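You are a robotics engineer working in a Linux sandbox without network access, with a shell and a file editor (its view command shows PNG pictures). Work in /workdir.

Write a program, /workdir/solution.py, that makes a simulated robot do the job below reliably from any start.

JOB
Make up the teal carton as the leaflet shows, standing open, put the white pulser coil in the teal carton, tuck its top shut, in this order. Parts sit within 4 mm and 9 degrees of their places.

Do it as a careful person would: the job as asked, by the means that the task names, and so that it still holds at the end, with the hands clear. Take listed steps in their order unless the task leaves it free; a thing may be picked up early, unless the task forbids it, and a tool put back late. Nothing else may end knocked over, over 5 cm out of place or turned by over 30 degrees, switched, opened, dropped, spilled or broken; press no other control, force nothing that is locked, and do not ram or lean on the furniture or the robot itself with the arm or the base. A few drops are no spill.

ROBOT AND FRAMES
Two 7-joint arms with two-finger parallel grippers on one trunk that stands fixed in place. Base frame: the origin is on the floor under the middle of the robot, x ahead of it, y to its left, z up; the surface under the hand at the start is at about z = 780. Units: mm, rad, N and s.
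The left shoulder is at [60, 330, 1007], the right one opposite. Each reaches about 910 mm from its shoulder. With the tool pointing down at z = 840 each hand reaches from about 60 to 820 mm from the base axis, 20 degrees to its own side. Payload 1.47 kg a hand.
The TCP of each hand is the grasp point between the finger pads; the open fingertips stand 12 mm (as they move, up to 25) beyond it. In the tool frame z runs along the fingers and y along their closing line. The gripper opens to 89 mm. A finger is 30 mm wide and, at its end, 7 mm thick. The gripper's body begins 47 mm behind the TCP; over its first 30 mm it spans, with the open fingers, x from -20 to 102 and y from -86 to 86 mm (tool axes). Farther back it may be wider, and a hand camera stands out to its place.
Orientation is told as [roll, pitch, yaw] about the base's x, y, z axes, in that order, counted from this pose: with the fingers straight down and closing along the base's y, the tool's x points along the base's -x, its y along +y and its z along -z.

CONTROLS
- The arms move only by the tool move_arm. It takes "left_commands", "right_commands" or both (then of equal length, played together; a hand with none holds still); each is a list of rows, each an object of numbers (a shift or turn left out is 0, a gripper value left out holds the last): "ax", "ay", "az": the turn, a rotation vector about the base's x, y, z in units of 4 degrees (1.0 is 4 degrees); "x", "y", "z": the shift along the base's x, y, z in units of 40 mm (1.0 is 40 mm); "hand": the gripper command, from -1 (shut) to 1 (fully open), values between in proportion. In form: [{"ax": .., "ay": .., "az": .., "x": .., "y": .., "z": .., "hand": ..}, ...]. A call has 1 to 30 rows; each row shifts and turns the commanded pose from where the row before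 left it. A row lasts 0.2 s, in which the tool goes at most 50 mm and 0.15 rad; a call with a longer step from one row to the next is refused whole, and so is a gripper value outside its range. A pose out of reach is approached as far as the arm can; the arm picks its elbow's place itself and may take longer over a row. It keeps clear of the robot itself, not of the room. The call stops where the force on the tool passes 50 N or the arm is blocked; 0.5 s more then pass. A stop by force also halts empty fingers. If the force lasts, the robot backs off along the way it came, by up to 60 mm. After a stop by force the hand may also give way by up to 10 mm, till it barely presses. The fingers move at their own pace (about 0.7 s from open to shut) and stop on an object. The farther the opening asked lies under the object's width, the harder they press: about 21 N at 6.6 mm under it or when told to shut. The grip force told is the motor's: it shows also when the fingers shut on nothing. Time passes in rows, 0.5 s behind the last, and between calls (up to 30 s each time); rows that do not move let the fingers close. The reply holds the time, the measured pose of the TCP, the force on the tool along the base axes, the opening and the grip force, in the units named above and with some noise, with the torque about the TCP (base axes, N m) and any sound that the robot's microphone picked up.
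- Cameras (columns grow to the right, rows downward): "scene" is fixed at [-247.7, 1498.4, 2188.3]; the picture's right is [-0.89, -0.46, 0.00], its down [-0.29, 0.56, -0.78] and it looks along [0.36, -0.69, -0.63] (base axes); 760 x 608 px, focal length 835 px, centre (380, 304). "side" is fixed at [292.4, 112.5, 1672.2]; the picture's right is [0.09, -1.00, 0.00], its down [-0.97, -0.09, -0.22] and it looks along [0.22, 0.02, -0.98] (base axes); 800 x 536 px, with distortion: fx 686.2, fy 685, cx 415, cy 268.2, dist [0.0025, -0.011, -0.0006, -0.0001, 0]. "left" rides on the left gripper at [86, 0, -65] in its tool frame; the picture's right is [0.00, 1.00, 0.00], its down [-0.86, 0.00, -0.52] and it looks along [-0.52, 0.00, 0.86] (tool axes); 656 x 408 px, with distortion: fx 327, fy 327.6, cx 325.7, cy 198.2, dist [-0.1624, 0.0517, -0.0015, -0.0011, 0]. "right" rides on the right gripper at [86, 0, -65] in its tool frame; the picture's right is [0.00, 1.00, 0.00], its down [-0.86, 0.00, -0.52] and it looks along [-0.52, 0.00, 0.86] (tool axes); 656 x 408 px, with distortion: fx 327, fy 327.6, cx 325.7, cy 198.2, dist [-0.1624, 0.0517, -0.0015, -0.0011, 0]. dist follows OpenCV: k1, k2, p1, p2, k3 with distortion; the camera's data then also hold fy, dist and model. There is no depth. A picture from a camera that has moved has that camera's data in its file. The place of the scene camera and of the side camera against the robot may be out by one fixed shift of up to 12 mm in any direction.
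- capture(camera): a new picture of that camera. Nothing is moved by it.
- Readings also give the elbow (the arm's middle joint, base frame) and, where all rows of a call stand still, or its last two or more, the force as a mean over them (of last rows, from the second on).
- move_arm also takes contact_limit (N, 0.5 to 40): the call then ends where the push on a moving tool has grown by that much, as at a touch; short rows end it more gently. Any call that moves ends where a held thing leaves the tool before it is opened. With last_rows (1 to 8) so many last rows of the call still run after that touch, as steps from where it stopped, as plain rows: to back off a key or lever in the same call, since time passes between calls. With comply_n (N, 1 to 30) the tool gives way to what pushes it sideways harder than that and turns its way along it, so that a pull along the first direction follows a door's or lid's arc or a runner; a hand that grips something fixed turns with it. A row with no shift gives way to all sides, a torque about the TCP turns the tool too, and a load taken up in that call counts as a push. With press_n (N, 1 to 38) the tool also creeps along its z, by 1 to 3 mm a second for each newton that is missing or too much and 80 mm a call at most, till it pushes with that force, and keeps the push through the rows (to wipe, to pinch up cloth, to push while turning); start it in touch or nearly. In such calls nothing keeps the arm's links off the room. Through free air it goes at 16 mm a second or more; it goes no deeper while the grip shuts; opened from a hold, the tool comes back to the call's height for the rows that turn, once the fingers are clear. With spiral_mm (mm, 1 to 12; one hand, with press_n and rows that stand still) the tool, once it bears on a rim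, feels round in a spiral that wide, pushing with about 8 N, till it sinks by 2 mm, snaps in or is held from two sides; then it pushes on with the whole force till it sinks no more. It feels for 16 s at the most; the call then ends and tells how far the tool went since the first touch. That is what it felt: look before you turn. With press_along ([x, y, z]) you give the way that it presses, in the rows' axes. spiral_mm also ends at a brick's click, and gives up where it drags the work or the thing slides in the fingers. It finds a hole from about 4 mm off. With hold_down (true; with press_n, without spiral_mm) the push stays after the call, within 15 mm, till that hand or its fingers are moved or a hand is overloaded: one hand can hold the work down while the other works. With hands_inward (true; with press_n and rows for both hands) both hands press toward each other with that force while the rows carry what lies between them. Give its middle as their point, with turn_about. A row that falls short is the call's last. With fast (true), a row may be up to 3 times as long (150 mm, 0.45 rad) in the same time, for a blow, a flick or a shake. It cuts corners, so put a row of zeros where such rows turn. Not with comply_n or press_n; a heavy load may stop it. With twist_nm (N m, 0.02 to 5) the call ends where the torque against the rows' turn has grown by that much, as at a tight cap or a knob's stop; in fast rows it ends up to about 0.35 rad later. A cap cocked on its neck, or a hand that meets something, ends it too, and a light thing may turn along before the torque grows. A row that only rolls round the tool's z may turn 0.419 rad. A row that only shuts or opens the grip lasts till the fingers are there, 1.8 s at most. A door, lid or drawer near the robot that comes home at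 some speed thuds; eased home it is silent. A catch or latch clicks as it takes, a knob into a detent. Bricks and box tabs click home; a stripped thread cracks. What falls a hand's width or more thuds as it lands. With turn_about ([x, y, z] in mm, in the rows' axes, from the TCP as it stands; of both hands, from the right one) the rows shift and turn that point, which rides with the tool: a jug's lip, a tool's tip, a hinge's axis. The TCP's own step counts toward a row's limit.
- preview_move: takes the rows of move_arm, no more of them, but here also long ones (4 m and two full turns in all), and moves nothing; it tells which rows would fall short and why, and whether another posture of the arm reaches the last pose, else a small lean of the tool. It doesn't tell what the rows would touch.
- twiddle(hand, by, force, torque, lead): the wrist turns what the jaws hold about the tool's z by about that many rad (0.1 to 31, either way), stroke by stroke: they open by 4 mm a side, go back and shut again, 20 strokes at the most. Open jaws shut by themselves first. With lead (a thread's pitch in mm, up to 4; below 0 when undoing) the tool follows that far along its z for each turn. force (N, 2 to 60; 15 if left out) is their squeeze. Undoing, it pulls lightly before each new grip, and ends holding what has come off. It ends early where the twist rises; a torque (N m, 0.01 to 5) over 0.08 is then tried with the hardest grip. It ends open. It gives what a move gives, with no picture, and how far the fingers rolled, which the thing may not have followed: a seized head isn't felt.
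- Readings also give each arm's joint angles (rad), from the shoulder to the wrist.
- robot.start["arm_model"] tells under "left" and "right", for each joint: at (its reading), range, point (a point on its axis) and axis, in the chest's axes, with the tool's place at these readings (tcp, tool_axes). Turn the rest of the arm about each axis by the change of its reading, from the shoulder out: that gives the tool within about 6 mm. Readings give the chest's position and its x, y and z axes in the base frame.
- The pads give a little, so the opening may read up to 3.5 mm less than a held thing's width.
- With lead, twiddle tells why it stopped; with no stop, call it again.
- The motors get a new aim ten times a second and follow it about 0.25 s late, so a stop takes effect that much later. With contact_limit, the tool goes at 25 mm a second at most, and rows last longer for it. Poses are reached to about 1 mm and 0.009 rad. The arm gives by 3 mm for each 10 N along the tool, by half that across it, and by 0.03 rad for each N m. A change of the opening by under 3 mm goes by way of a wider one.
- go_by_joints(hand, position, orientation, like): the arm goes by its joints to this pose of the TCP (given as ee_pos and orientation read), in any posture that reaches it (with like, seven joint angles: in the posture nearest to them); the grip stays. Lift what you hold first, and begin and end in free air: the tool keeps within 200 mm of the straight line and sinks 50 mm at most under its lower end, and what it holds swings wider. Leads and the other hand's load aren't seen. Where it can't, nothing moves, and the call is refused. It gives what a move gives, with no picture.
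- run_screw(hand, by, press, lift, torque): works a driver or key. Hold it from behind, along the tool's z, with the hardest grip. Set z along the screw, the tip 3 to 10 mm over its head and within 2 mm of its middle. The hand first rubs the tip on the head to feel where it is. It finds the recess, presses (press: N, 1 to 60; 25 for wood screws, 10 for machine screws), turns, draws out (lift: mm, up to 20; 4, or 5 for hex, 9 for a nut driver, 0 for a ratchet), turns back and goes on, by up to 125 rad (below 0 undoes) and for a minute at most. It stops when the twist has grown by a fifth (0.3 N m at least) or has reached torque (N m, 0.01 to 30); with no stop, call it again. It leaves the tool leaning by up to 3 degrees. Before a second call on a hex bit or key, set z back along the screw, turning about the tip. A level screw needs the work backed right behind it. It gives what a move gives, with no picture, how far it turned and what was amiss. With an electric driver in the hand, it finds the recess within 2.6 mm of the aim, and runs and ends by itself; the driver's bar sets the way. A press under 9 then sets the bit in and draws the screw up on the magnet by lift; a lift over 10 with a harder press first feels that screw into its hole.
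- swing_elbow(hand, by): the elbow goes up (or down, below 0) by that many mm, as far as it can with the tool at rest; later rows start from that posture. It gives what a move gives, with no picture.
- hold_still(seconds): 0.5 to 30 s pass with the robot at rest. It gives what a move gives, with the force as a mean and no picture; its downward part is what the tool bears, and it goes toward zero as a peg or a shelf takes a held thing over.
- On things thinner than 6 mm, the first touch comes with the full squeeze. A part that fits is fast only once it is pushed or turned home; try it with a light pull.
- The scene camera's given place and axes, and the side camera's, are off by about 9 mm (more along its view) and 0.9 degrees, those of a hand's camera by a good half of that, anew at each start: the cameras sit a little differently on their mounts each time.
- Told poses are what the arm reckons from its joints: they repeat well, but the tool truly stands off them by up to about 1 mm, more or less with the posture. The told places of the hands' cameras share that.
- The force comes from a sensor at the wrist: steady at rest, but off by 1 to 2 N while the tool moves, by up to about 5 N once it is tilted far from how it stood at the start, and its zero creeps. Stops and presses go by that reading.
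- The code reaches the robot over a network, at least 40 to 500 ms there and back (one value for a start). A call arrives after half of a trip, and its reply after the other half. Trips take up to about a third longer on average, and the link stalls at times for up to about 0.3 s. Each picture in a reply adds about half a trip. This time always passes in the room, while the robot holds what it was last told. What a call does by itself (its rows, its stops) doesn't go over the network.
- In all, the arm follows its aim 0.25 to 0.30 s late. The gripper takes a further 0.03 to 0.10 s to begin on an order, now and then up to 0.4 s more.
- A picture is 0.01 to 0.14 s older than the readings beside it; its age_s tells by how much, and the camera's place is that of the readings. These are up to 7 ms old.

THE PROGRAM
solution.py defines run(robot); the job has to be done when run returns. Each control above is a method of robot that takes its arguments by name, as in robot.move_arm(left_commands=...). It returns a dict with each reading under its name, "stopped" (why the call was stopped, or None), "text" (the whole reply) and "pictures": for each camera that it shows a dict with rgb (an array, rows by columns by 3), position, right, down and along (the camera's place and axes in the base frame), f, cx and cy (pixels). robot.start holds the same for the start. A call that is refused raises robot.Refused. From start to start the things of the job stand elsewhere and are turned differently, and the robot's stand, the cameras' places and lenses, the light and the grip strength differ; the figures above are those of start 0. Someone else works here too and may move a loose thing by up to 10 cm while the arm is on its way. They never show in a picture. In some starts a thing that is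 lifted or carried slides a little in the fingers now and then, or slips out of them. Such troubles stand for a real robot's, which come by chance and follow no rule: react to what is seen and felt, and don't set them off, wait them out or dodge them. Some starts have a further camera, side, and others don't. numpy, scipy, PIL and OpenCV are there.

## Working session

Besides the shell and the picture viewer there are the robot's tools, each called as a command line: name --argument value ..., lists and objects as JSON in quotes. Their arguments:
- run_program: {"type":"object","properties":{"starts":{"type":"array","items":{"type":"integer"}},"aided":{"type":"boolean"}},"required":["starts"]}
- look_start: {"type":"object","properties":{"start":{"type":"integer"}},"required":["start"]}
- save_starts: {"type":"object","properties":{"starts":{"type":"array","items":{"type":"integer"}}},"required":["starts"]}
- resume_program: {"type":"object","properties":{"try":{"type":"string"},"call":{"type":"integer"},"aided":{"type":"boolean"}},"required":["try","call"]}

Start 0 reads:
clock: 0.0
left_ee_pos: [414.5, 284.6, 1036.3]
left_orientation: [0.0, 0.002, 0.0]
left_contact_force: [0.0, 0.0, 0.0]
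left_moment: [0.0, 0.0, 0.0]
left_finger_gap: 88.8
left_grip_force: 0.1
left_joint angles: [1.171, -0.651, -0.794, 2.218, -0.45, 1.431, -2.583]
left_elbow: [37.1, 481.1, 1262.1]
right_ee_pos: [459.4, -55.1, 1037.1]
right_orientation: [0.0, 0.0, 0.0]
right_contact_force: [0.0, 0.0, 0.0]
right_moment: [0.0, 0.0, 0.0]
right_finger_gap: 88.8
right_grip_force: 0.0
right_joint angles: [0.538, 0.019, 0.066, 1.817, -0.002, 1.306, -2.538]
right_elbow: [108.1, -297.1, 1299.0]
chest position: [-0.0, 0.1, 1007.1]
chest axes: [[1.0, 0.0, 0.0], [0.0, 1.0, 0.0], [0.0, 0.0, 1.0]]
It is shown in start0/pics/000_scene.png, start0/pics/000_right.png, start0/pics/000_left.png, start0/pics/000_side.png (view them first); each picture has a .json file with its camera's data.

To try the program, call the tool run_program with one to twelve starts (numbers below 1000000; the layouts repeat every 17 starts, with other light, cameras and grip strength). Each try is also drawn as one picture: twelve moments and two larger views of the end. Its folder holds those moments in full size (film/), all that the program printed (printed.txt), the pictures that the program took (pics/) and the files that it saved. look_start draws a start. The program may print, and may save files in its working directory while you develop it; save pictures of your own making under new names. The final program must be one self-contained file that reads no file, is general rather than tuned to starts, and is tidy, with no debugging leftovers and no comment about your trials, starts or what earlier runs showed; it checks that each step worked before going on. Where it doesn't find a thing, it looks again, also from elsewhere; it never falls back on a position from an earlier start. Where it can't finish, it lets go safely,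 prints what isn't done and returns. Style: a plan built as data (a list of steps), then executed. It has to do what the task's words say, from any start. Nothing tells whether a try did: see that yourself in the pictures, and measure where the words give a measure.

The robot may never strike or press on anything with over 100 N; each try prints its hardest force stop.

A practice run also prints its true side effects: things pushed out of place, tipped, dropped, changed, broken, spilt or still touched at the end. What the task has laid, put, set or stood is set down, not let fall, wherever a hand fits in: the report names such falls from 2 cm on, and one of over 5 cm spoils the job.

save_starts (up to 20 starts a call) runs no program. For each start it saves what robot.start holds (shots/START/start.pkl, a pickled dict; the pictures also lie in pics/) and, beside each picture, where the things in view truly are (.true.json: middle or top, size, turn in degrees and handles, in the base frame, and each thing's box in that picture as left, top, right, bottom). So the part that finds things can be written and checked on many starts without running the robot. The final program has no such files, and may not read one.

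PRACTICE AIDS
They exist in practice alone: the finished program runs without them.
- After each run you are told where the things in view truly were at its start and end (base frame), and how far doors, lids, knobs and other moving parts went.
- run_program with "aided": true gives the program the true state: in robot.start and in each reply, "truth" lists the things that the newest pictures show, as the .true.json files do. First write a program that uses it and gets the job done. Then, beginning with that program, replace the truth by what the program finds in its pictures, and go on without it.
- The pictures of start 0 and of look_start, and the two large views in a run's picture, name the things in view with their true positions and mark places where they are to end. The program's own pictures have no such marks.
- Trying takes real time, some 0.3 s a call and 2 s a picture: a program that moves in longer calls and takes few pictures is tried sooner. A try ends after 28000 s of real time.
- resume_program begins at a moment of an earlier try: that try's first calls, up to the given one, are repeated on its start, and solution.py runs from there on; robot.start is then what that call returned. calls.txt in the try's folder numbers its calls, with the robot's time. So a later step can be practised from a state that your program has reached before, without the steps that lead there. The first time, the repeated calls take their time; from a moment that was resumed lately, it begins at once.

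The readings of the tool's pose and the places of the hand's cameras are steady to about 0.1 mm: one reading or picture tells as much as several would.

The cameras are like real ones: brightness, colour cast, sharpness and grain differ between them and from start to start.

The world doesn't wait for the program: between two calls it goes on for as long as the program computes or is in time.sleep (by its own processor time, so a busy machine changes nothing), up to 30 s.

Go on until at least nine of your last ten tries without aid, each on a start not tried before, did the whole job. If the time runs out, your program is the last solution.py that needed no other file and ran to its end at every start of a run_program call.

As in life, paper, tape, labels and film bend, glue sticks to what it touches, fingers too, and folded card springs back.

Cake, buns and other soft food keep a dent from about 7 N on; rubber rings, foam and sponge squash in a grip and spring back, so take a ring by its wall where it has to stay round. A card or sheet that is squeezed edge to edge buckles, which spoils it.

```bash
cd /workdir; ls -laR . | head -60; cat start0/pics/*.json; nproc; free -g; python3 -V
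```

```text
.:
total 16
drwxr-xr-x  4 agent agent 4096 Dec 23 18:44 .
drwxr-xr-x 22 root  root  4096 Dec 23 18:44 ..
drwxr-xr-x  2 agent agent 4096 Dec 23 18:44 pics
drwxr-xr-x  3 agent agent 4096 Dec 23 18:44 start0

./pics:
total 8
drwxr-xr-x 2 agent agent 4096 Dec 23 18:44 .
drwxr-xr-x 4 agent agent 4096 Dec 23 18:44 ..

./start0:
total 12
drwxr-xr-x 3 agent agent 4096 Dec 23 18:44 .
drwxr-xr-x 4 agent agent 4096 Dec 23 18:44 ..
drwxr-xr-x 2 agent agent 4096 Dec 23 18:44 pics

./start0/pics:
total 2120
drwxr-xr-x 2 agent agent   4096 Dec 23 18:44 .
drwxr-xr-x 3 agent agent   4096 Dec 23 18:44 ..
-rw-r--r-- 1 agent agent    275 Jan  1  1970 000_left.json
-rw-r--r-- 1 agent agent 392880 Jan  1  1970 000_left.png
-rw-r--r-- 1 agent agent    275 Jan  1  1970 000_right.json
-rw-r--r-- 1 agent agent 378910 Jan  1  1970 000_right.png
-rw-r--r-- 1 agent agent    199 Jan  1  1970 000_scene.json
-rw-r--r-- 1 agent agent 759820 Jan  1  1970 000_scene.png
-rw-r--r-- 1 agent agent    274 Jan  1  1970 000_side.json
-rw-r--r-- 1 agent agent 607842 Jan  1  1970 000_side.png
{"position": [328.3, 284.4, 1101.9], "right": [0.0019, 1.0, -0.0021], "down": [0.8573, -0.0006, 0.5147], "along": [0.5147, -0.0027, -0.8573], "f": 327.0, "cx": 325.7, "cy": 198.2, "fy": 327.6, "dist": [-0.1624, 0.0517, -0.0015, -0.0011, 0], "model": "radial", "age_s": 0.024}{"position": [373.1, -55.3, 1102.3], "right": [0.0013, 1.0, -0.0007], "down": [0.8568, -0.0007, 0.5157], "along": [0.5157, -0.0014, -0.8568], "f": 327.0, "cx": 325.7, "cy": 198.2, "fy": 327.6, "dist": [-0.1624, 0.0517, -0.0015, -0.0011, 0], "model": "radial", "age_s": 0.031}{"position": [-247.7, 1498.4, 2188.3], "right": [-0.8898, -0.4564, 0.0], "down": [-0.2853, 0.5563, -0.7805], "along": [0.3562, -0.6945, -0.6252], "f": 835.2, "cx": 380.0, "cy":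 304.0, "age_s": 0.039}{"position": [292.4, 112.5, 1672.2], "right": [0.0897, -0.996, 0.0], "down": [-0.9714, -0.0875, -0.2205], "along": [0.2196, 0.0198, -0.9754], "f": 686.2, "cx": 415.0, "cy": 268.2, "fy": 685.0, "dist": [0.0025, -0.011, -0.0006, -0.0001, 0], "model": "radial", "age_s": 0.055}2
               total        used        free      shared  buff/cache   available
Mem:               3           0           3           0           0           3
Swap:              0           0           0
Python 3.13.15
```

View /workdir/start0/pics/000_scene.png

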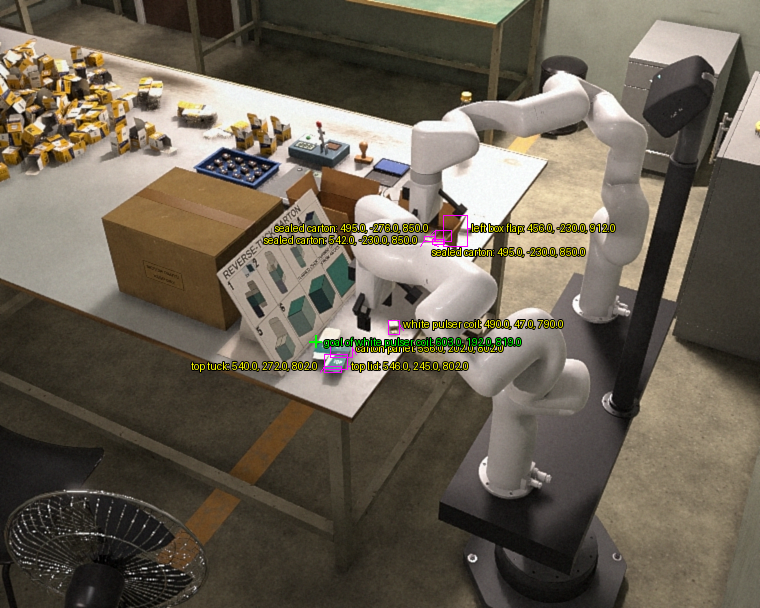

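View /workdir/start0/pics/000_side.png

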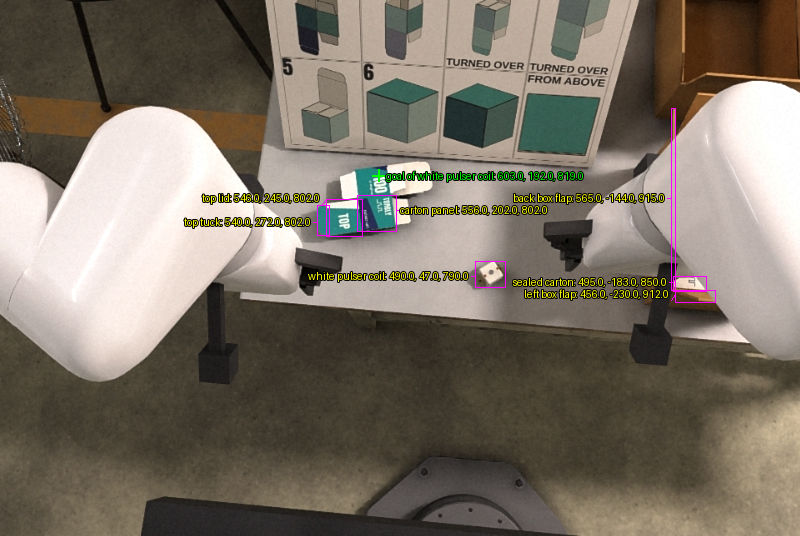

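View /workdir/start0/pics/000_left.png

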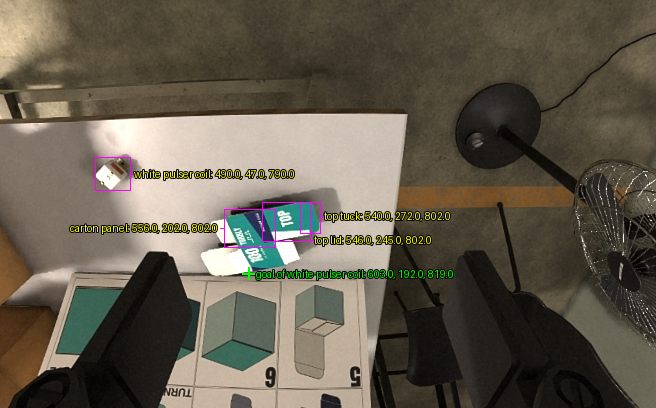

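View /workdir/start0/pics/000_right.png

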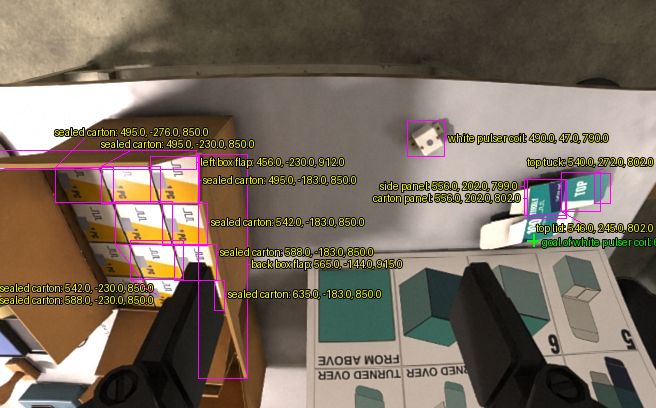

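save_starts --starts '[0,1,2,3,4,5,6,7,8,9,10,11,12,13,14,15,16]'

```text
shots/0: start.pkl, pics/000_scene.true.json, pics/000_right.true.json, pics/000_left.true.json, pics/000_side.true.json
shots/1: start.pkl, pics/000_scene.true.json, pics/000_right.true.json, pics/000_left.true.json, pics/000_side.true.json
shots/2: start.pkl, pics/000_scene.true.json, pics/000_right.true.json, pics/000_left.true.json, pics/000_side.true.json
shots/3: start.pkl, pics/000_scene.true.json, pics/000_right.true.json, pics/000_left.true.json, pics/000_side.true.json
shots/4: start.pkl, pics/000_scene.true.json, pics/000_right.true.json, pics/000_left.true.json, pics/000_side.true.json
shots/5: start.pkl, pics/000_scene.true.json, pics/000_right.true.json, pics/000_left.true.json, pics/000_side.true.json
shots/6: start.pkl, pics/000_scene.true.json, pics/000_right.true.json, pics/000_left.true.json, pics/000_side.true.json
shots/7: start.pkl, pics/000_scene.true.json, pics/000_right.true.json, pics/000_left.true.json, pics/000_side.true.json
shots/8: start.pkl, pics/000_scene.true.json, pics/000_right.true.json, pics/000_left.true.json, pics/000_side.true.json
shots/9: start.pkl, pics/000_scene.true.json, pics/000_right.true.json, pics/000_left.true.json, pics/000_side.true.json
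shots/10: start.pkl, pics/000_scene.true.json, pics/000_right.true.json, pics/000_left.true.json, pics/000_side.true.json
shots/11: start.pkl, pics/000_scene.true.json, pics/000_right.true.json, pics/000_left.true.json, pics/000_side.true.json
shots/12: start.pkl, pics/000_scene.true.json, pics/000_right.true.json, pics/000_left.true.json, pics/000_side.true.json
shots/13: start.pkl, pics/000_scene.true.json, pics/000_right.true.json, pics/000_left.true.json, pics/000_side.true.json
shots/14: start.pkl, pics/000_scene.true.json, pics/000_right.true.json, pics/000_left.true.json, pics/000_side.true.json
shots/15: start.pkl, pics/000_scene.true.json, pics/000_right.true.json, pics/000_left.true.json, pics/000_side.true.json
shots/16: start.pkl, pics/000_scene.true.json, pics/000_right.true.json, pics/000_left.true.json, pics/000_side.true.json
```

```bash
cd /workdir; ls -R shots/0; python3 -c "
import pickle,json
s=pickle.load(open('shots/0/start.pkl','rb'))
for k,v in s.items():
    if k=='pictures':
        for c,p in v.items(): print(c,{a:(b if a!='rgb' else b.shape) for a,b in p.items()})
    else: print(k,v)
"; for c in scene side left right; do echo $c; cat shots/0/pics/000_$c.true.json; echo; done
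```

```text
shots/0:
pics
start.pkl

shots/0/pics:
000_left.json
000_left.png
000_left.true.json
000_right.json
000_right.png
000_right.true.json
000_scene.json
000_scene.png
000_scene.true.json
000_side.json
000_side.png
000_side.true.json
stopped None
text clock: 0.0
left_ee_pos: [414.5, 284.6, 1036.3]
left_orientation: [0.0, 0.002, 0.0]
left_contact_force: [0.0, 0.0, 0.0]
left_moment: [0.0, 0.0, 0.0]
left_finger_gap: 88.8
left_grip_force: 0.1
left_joint angles: [1.171, -0.651, -0.794, 2.218, -0.45, 1.431, -2.583]
left_elbow: [37.1, 481.1, 1262.1]
right_ee_pos: [459.4, -55.1, 1037.1]
right_orientation: [0.0, 0.0, 0.0]
right_contact_force: [0.0, 0.0, 0.0]
right_moment: [0.0, 0.0, 0.0]
right_finger_gap: 88.8
right_grip_force: 0.0
right_joint angles: [0.538, 0.019, 0.066, 1.817, -0.002, 1.306, -2.538]
right_elbow: [108.1, -297.1, 1299.0]
chest position: [-0.0, 0.1, 1007.1]
chest axes: [[1.0, 0.0, 0.0], [0.0, 1.0, 0.0], [0.0, 0.0, 1.0]]
clock 0.0
left_ee_pos [414.5, 284.6, 1036.3]
left_orientation [0.0, 0.002, 0.0]
left_contact_force [0.0, 0.0, 0.0]
left_moment [0.0, 0.0, 0.0]
left_finger_gap 88.8
left_grip_force 0.1
left_joint angles [1.171, -0.651, -0.794, 2.218, -0.45, 1.431, -2.583]
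left_elbow [37.1, 481.1, 1262.1]
right_ee_pos [459.4, -55.1, 1037.1]
right_orientation [0.0, 0.0, 0.0]
right_contact_force [0.0, 0.0, 0.0]
right_moment [0.0, 0.0, 0.0]
right_finger_gap 88.8
right_grip_force 0.0
right_joint angles [0.538, 0.019, 0.066, 1.817, -0.002, 1.306, -2.538]
right_elbow [108.1, -297.1, 1299.0]
chest position [-0.0, 0.1, 1007.1]
chest axes [[1.0, 0.0, 0.0], [0.0, 1.0, 0.0], [0.0, 0.0, 1.0]]
scene {'position': array([-247.7, 1498.4, 2188.3]), 'right': array([-0.8898, -0.4564,  0.    ]), 'down': array([-0.2853,  0.5563, -0.7805]), 'along': array([ 0.3562, -0.6945, -0.6252]), 'f': 835.2, 'cx': 380.0, 'cy': 304.0, 'age_s': 0.039, 'rgb': (608, 760, 3)}
right {'position': array([ 373.1,  -55.3, 1102.3]), 'right': array([ 1.3e-03,  1.0e+00, -7.0e-04]), 'down': array([ 8.568e-01, -7.000e-04,  5.157e-01]), 'along': array([ 0.5157, -0.0014, -0.8568]), 'f': 327.0, 'cx': 325.7, 'cy': 198.2, 'fy': 327.6, 'dist': array([-0.1624,  0.0517, -0.0015, -0.0011,  0.    ]), 'model': 'radial', 'age_s': 0.031, 'rgb': (408, 656, 3)}
left {'position': array([ 328.3,  284.4, 1101.9]), 'right': array([ 0.0019,  1.    , -0.0021]), 'down': array([ 8.573e-01, -6.000e-04,  5.147e-01]), 'along': array([ 0.5147, -0.0027, -0.8573]), 'f': 327.0, 'cx': 325.7, 'cy': 198.2, 'fy': 327.6, 'dist': array([-0.1624,  0.0517, -0.0015, -0.0011,  0.    ]), 'model': 'radial', 'age_s': 0.024, 'rgb': (408, 656, 3)}
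side {'position': array([ 292.4,  112.5, 1672.2]), 'right': array([ 0.0897, -0.996 ,  0.    ]), 'down': array([-0.9714, -0.0875, -0.2205]), 'along': array([ 0.2196,  0.0198, -0.9754]), 'f': 686.2, 'cx': 415.0, 'cy': 268.2, 'fy': 685.0, 'dist': array([ 0.0025, -0.011 , -0.0006, -0.0001,  0.    ]), 'model': 'radial', 'age_s': 0.055, 'rgb': (536, 800, 3)}
arm_model {'left': {'at': [1.17059, -0.65118, -0.79378, 2.21796, -0.45064, 1.43047, -2.58344], 'range': [[-3.05433, 3.05433], [-2.02458, 2.05949], [-3.05433, 3.05433], [-0.05236, 3.15905], [-3.05433, 3.05433], [-1.65806, 3.10669], [-3.05433, 3.05433]], 'point': [[60.0, 330.0, 0.0], [60.0, 330.0, 0.0], [-9.2, 493.6, 233.0], [36.7, 481.2, 255.3], [350.5, 325.0, 276.3], [350.5, 325.0, 276.3], [414.9, 284.7, 179.3]], 'axis': [[0.0, 0.0, -1.0], [0.921, 0.3896, 0.0], [0.2361, -0.5583, -0.7953], [0.4248, 0.7954, -0.4322], [-0.8396, 0.5247, 0.1404], [0.5298, 0.8481, -0.001], [0.001, 0.0006, 1.0]], 'slides': [False, False, False, False, False, False, False], 'tcp': [414.7, 284.6, 29.5], 'tool_axes': [[-1.0, 0.0003, 0.001], [0.0003, 1.0, -0.0006], [-0.001, -0.0006, -1.0]]}, 'right': {'at': [0.53809, 0.01885, 0.06545, 1.81776, -0.00105, 1.30481, -2.53788], 'range': [[-3.05433, 3.05433], [-2.02458, 2.05949], [-3.05433, 3.05433], [-0.05236, 3.15905], [-3.05433, 3.05433], [-1.65806, 3.10669], [-3.05433, 3.05433]], 'point': [[60.0, -330.0, 0.0], [60.0, -330.0, 0.0], [64.8, -327.2, 292.9], [108.0, -297.4, 292.0], [396.8, -98.2, 276.8], [396.8, -98.2, 276.8], [459.4, -55.1, 179.8]], 'axis': [[0.0, 0.0, 1.0], [-0.5125, 0.8587, 0.0], [0.0163, 0.0097, 0.9998], [-0.5675, 0.8233, 0.0012], [0.7943, 0.5479, -0.2627], [-0.5678, 0.8232, 0.0002], [0.0001, 0.0003, -1.0]], 'slides': [False, False, False, False, False, False, False], 'tcp': [459.4, -55.0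, 30.0], 'tool_axes': [[-1.0, 0.0, -0.0001], [0.0, 1.0, 0.0003], [0.0001, 0.0003, -1.0]]}}
scene
{"time_s": 0.0, "things": [{"name": "white pulser coil", "centre": [490.0, 47.0, 790.0], "size": [38.0, 24.0, 20.0], "yaw": -53.0, "tilt": 0, "foot_top_z": [780.0, 800.0], "box": [388, 320, 399, 334]}, {"name": "teal carton", "top": [603.0, 192.0, 819.0], "size": [42.0, 42.0], "yaw": -167.0}, {"name": "back box flap", "centre": [565.0, -144.0, 915.0], "handles": [[565.0, -136.0, 940.0]], "moves": "turns", "axis": [1.0, 0.0, 0.0], "pivot": [565.0, -157.0, 881.0], "now": -18.0, "shut_open": [90.0, -18.0]}, {"name": "left box flap", "centre": [456.0, -230.0, 912.0], "handles": [[448.0, -230.0, 936.0]], "moves": "turns", "axis": [0.0, 1.0, 0.0], "pivot": [469.0, -230.0, 878.0], "now": -18.0, "shut_open": [90.0, -18.0], "box": [443, 215, 467, 246]}, {"name": "sealed carton", "centre": [495.0, -183.0, 850.0], "size": [45.0, 45.0, 45.0], "yaw": 0.0, "tilt": 0, "foot_top_z": [828.0, 873.0]}, {"name": "sealed carton", "centre": [542.0, -183.0, 850.0], "size": [45.0, 45.0, 45.0], "yaw": 0.0, "tilt": 0, "foot_top_z": [828.0, 873.0]}, {"name": "sealed carton", "centre": [495.0, -230.0, 850.0], "size": [45.0, 45.0, 45.0], "yaw": 0.0, "tilt": 0, "foot_top_z": [828.0, 873.0], "box": [432, 239, 444, 244]}, {"name": "sealed carton", "centre": [588.0, -183.0, 850.0], "size": [45.0, 45.0, 45.0], "yaw": 0.0, "tilt": 0, "foot_top_z": [828.0, 873.0]}, {"name": "top tuck", "centre": [540.0, 272.0, 802.0], "handles": [[539.0, 276.0, 801.0]], "moves": "turns", "axis": [-0.97, -0.23, 0.0], "pivot": [541.0, 266.0, 801.0], "now": 0.0, "shut_open": [90.0, 0.0], "box": [324, 366, 341, 372]}, {"name": "sealed carton", "centre": [542.0, -230.0, 850.0], "size": [45.0, 45.0, 45.0], "yaw": 0.0, "tilt": 0, "foot_top_z":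 [828.0, 873.0], "box": [424, 236, 434, 241]}, {"name": "top lid", "centre": [546.0, 245.0, 802.0], "handles": [[543.0, 257.0, 801.0]], "moves": "turns", "axis": [-0.97, -0.23, 0.0], "pivot": [551.0, 224.0, 801.0], "now": 0.0, "shut_open": [90.0, 0.0], "box": [324, 354, 347, 369]}, {"name": "carton panel", "centre": [556.0, 202.0, 802.0], "moves": "turns", "axis": [0.23, -0.97, 0.0], "pivot": [540.0, 175.0, 801.0], "now": 6.0, "shut_open": [0.0, 90.0], "box": [330, 343, 352, 357]}, {"name": "sealed carton", "centre": [588.0, -230.0, 850.0], "size": [45.0, 45.0, 45.0], "yaw": 0.0, "tilt": 0, "foot_top_z": [828.0, 873.0]}, {"name": "sealed carton", "centre": [635.0, -183.0, 850.0], "size": [45.0, 45.0, 45.0], "yaw": 0.0, "tilt": 0, "foot_top_z": [828.0, 873.0]}, {"name": "side panel", "centre": [556.0, 202.0, 799.0], "handles": [[539.0, 198.0, 801.0]], "moves": "turns", "axis": [-0.23, 0.97, 0.0], "pivot": [582.0, 185.0, 797.0], "now": 6.0, "shut_open": [0.0, 90.0]}, {"name": "sealed carton", "centre": [495.0, -276.0, 850.0], "size": [45.0, 45.0, 45.0], "yaw": 0.0, "tilt": 0, "foot_top_z": [828.0, 873.0], "box": [435, 230, 451, 241]}]}
side
{"time_s": 0.0, "things": [{"name": "white pulser coil", "centre": [490.0, 47.0, 790.0], "size": [38.0, 24.0, 20.0], "yaw": -53.0, "tilt": 0, "foot_top_z": [780.0, 800.0], "box": [475, 261, 505, 287]}, {"name": "teal carton", "top": [603.0, 192.0, 819.0], "size": [42.0, 42.0], "yaw": -167.0}, {"name": "back box flap", "centre": [565.0, -144.0, 915.0], "handles": [[565.0, -136.0, 940.0]], "moves": "turns", "axis": [1.0, 0.0, 0.0], "pivot": [565.0, -157.0, 881.0], "now": -18.0, "shut_open": [90.0, -18.0], "box": [671, 108, 675, 290]}, {"name": "left box flap", "centre": [456.0, -230.0, 912.0], "handles": [[448.0, -230.0, 936.0]], "moves":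 "turns", "axis": [0.0, 1.0, 0.0], "pivot": [469.0, -230.0, 878.0], "now": -18.0, "shut_open": [90.0, -18.0], "box": [675, 290, 715, 302]}, {"name": "sealed carton", "centre": [495.0, -183.0, 850.0], "size": [45.0, 45.0, 45.0], "yaw": 0.0, "tilt": 0, "foot_top_z": [828.0, 873.0], "box": [673, 276, 706, 291]}, {"name": "sealed carton", "centre": [542.0, -183.0, 850.0], "size": [45.0, 45.0, 45.0], "yaw": 0.0, "tilt": 0, "foot_top_z": [828.0, 873.0]}, {"name": "sealed carton", "centre": [495.0, -230.0, 850.0], "size": [45.0, 45.0, 45.0], "yaw": 0.0, "tilt": 0, "foot_top_z": [828.0, 873.0]}, {"name": "sealed carton", "centre": [588.0, -183.0, 850.0], "size": [45.0, 45.0, 45.0], "yaw": 0.0, "tilt": 0, "foot_top_z": [828.0, 873.0]}, {"name": "top tuck", "centre": [540.0, 272.0, 802.0], "handles": [[539.0, 276.0, 801.0]], "moves": "turns", "axis": [-0.97, -0.23, 0.0], "pivot": [541.0, 266.0, 801.0], "now": 0.0, "shut_open": [90.0, 0.0], "box": [317, 205, 329, 235]}, {"name": "sealed carton", "centre": [542.0, -230.0, 850.0], "size": [45.0, 45.0, 45.0], "yaw": 0.0, "tilt": 0, "foot_top_z": [828.0, 873.0]}, {"name": "top lid", "centre": [546.0, 245.0, 802.0], "handles": [[543.0, 257.0, 801.0]], "moves": "turns", "axis": [-0.97, -0.23, 0.0], "pivot": [551.0, 224.0, 801.0], "now": 0.0, "shut_open": [90.0, 0.0], "box": [326, 199, 362, 236]}, {"name": "carton panel", "centre": [556.0, 202.0, 802.0], "moves": "turns", "axis": [0.23, -0.97, 0.0], "pivot": [540.0, 175.0, 801.0], "now": 6.0, "shut_open": [0.0, 90.0], "box": [357, 195, 396, 231]}, {"name": "sealed carton", "centre": [588.0, -230.0, 850.0], "size": [45.0, 45.0, 45.0], "yaw": 0.0, "tilt": 0, "foot_top_z": [828.0, 873.0]}, {"name": "sealed carton", "centre": [635.0, -183.0, 850.0], "size": [45.0, 45.0, 45.0], "yaw": 0.0, "tilt":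 0, "foot_top_z": [828.0, 873.0]}, {"name": "side panel", "centre": [556.0, 202.0, 799.0], "handles": [[539.0, 198.0, 801.0]], "moves": "turns", "axis": [-0.23, 0.97, 0.0], "pivot": [582.0, 185.0, 797.0], "now": 6.0, "shut_open": [0.0, 90.0]}, {"name": "sealed carton", "centre": [495.0, -276.0, 850.0], "size": [45.0, 45.0, 45.0], "yaw": 0.0, "tilt": 0, "foot_top_z": [828.0, 873.0]}]}
left
{"time_s": 0.0, "things": [{"name": "white pulser coil", "centre": [490.0, 47.0, 790.0], "size": [38.0, 24.0, 20.0], "yaw": -53.0, "tilt": 0, "foot_top_z": [780.0, 800.0], "box": [95, 157, 130, 190]}, {"name": "teal carton", "top": [603.0, 192.0, 819.0], "size": [42.0, 42.0], "yaw": -167.0}, {"name": "back box flap", "centre": [565.0, -144.0, 915.0], "handles": [[565.0, -136.0, 940.0]], "moves": "turns", "axis": [1.0, 0.0, 0.0], "pivot": [565.0, -157.0, 881.0], "now": -18.0, "shut_open": [90.0, -18.0]}, {"name": "left box flap", "centre": [456.0, -230.0, 912.0], "handles": [[448.0, -230.0, 936.0]], "moves": "turns", "axis": [0.0, 1.0, 0.0], "pivot": [469.0, -230.0, 878.0], "now": -18.0, "shut_open": [90.0, -18.0]}, {"name": "sealed carton", "centre": [495.0, -183.0, 850.0], "size": [45.0, 45.0, 45.0], "yaw": 0.0, "tilt": 0, "foot_top_z": [828.0, 873.0]}, {"name": "sealed carton", "centre": [542.0, -183.0, 850.0], "size": [45.0, 45.0, 45.0], "yaw": 0.0, "tilt": 0, "foot_top_z": [828.0, 873.0]}, {"name": "sealed carton", "centre": [495.0, -230.0, 850.0], "size": [45.0, 45.0, 45.0], "yaw": 0.0, "tilt": 0, "foot_top_z": [828.0, 873.0]}, {"name": "sealed carton", "centre": [588.0, -183.0, 850.0], "size": [45.0, 45.0, 45.0], "yaw": 0.0, "tilt": 0, "foot_top_z": [828.0, 873.0]}, {"name": "top tuck", "centre": [540.0, 272.0, 802.0], "handles": [[539.0, 276.0, 801.0]], "moves": "turns", "axis":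 [-0.97, -0.23, 0.0], "pivot": [541.0, 266.0, 801.0], "now": 0.0, "shut_open": [90.0, 0.0], "box": [300, 202, 320, 233]}, {"name": "sealed carton", "centre": [542.0, -230.0, 850.0], "size": [45.0, 45.0, 45.0], "yaw": 0.0, "tilt": 0, "foot_top_z": [828.0, 873.0]}, {"name": "top lid", "centre": [546.0, 245.0, 802.0], "handles": [[543.0, 257.0, 801.0]], "moves": "turns", "axis": [-0.97, -0.23, 0.0], "pivot": [551.0, 224.0, 801.0], "now": 0.0, "shut_open": [90.0, 0.0], "box": [262, 202, 310, 241]}, {"name": "carton panel", "centre": [556.0, 202.0, 802.0], "moves": "turns", "axis": [0.23, -0.97, 0.0], "pivot": [540.0, 175.0, 801.0], "now": 6.0, "shut_open": [0.0, 90.0], "box": [224, 209, 275, 247]}, {"name": "sealed carton", "centre": [588.0, -230.0, 850.0], "size": [45.0, 45.0, 45.0], "yaw": 0.0, "tilt": 0, "foot_top_z": [828.0, 873.0]}, {"name": "sealed carton", "centre": [635.0, -183.0, 850.0], "size": [45.0, 45.0, 45.0], "yaw": 0.0, "tilt": 0, "foot_top_z": [828.0, 873.0]}, {"name": "side panel", "centre": [556.0, 202.0, 799.0], "handles": [[539.0, 198.0, 801.0]], "moves": "turns", "axis": [-0.23, 0.97, 0.0], "pivot": [582.0, 185.0, 797.0], "now": 6.0, "shut_open": [0.0, 90.0]}, {"name": "sealed carton", "centre": [495.0, -276.0, 850.0], "size": [45.0, 45.0, 45.0], "yaw": 0.0, "tilt": 0, "foot_top_z": [828.0, 873.0]}]}
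right
{"time_s": 0.0, "things": [{"name": "white pulser coil", "centre": [490.0, 47.0, 790.0], "size": [38.0, 24.0, 20.0], "yaw": -53.0, "tilt": 0, "foot_top_z": [780.0, 800.0], "box": [407, 120, 444, 156]}, {"name": "teal carton", "top": [603.0, 192.0, 819.0], "size": [42.0, 42.0], "yaw": -167.0}, {"name": "back box flap", "centre": [565.0, -144.0, 915.0], "handles": [[565.0, -136.0, 940.0]], "moves": "turns", "axis": [1.0, 0.0, 0.0], "pivot": [565.0, -157.0, 881.0], "now": -18.0, "shut_open": [90.0, -18.0], "box": [198, 154, 247, 378]}, {"name": "left box flap", "centre": [456.0, -230.0, 912.0], "handles": [[448.0, -230.0, 936.0]], "moves": "turns", "axis": [0.0, 1.0, 0.0], "pivot": [469.0, -230.0, 878.0], "now": -18.0, "shut_open": [90.0, -18.0], "box": [-16, 150, 196, 169]}, {"name": "sealed carton", "centre": [495.0, -183.0, 850.0], "size": [45.0, 45.0, 45.0], "yaw": 0.0, "tilt": 0, "foot_top_z": [828.0, 873.0], "box": [150, 156, 199, 203]}, {"name": "sealed carton", "centre": [542.0, -183.0, 850.0], "size": [45.0, 45.0, 45.0], "yaw": 0.0, "tilt": 0, "foot_top_z": [828.0, 873.0], "box": [162, 203, 207, 245]}, {"name": "sealed carton", "centre": [495.0, -230.0, 850.0], "size": [45.0, 45.0, 45.0], "yaw": 0.0, "tilt": 0, "foot_top_z": [828.0, 873.0], "box": [101, 166, 160, 203]}, {"name": "sealed carton", "centre": [588.0, -183.0, 850.0], "size": [45.0, 45.0, 45.0], "yaw": 0.0, "tilt": 0, "foot_top_z": [828.0, 873.0], "box": [174, 244, 216, 280]}, {"name": "top tuck", "centre": [540.0, 272.0, 802.0], "handles": [[539.0, 276.0, 801.0]], "moves": "turns", "axis": [-0.97, -0.23, 0.0], "pivot": [541.0, 266.0, 801.0], "now": 0.0, "shut_open": [90.0, 0.0], "box": [594, 173, 610, 203]}, {"name": "sealed carton", "centre": [542.0, -230.0, 850.0], "size": [45.0, 45.0, 45.0], "yaw":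 0.0, "tilt": 0, "foot_top_z": [828.0, 873.0], "box": [115, 201, 172, 244]}, {"name": "top lid", "centre": [546.0, 245.0, 802.0], "handles": [[543.0, 257.0, 801.0]], "moves": "turns", "axis": [-0.97, -0.23, 0.0], "pivot": [551.0, 224.0, 801.0], "now": 0.0, "shut_open": [90.0, 0.0], "box": [561, 172, 600, 211]}, {"name": "carton panel", "centre": [556.0, 202.0, 802.0], "moves": "turns", "axis": [0.23, -0.97, 0.0], "pivot": [540.0, 175.0, 801.0], "now": 6.0, "shut_open": [0.0, 90.0], "box": [527, 179, 566, 218]}, {"name": "sealed carton", "centre": [588.0, -230.0, 850.0], "size": [45.0, 45.0, 45.0], "yaw": 0.0, "tilt": 0, "foot_top_z": [828.0, 873.0], "box": [130, 240, 183, 279]}, {"name": "sealed carton", "centre": [635.0, -183.0, 850.0], "size": [45.0, 45.0, 45.0], "yaw": 0.0, "tilt": 0, "foot_top_z": [828.0, 873.0], "box": [214, 280, 224, 310]}, {"name": "side panel", "centre": [556.0, 202.0, 799.0], "handles": [[539.0, 198.0, 801.0]], "moves": "turns", "axis": [-0.23, 0.97, 0.0], "pivot": [582.0, 185.0, 797.0], "now": 6.0, "shut_open": [0.0, 90.0], "box": [524, 179, 565, 215]}, {"name": "sealed carton", "centre": [495.0, -276.0, 850.0], "size": [45.0, 45.0, 45.0], "yaw": 0.0, "tilt": 0, "foot_top_z": [828.0, 873.0], "box": [55, 167, 113, 202]}]}
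```

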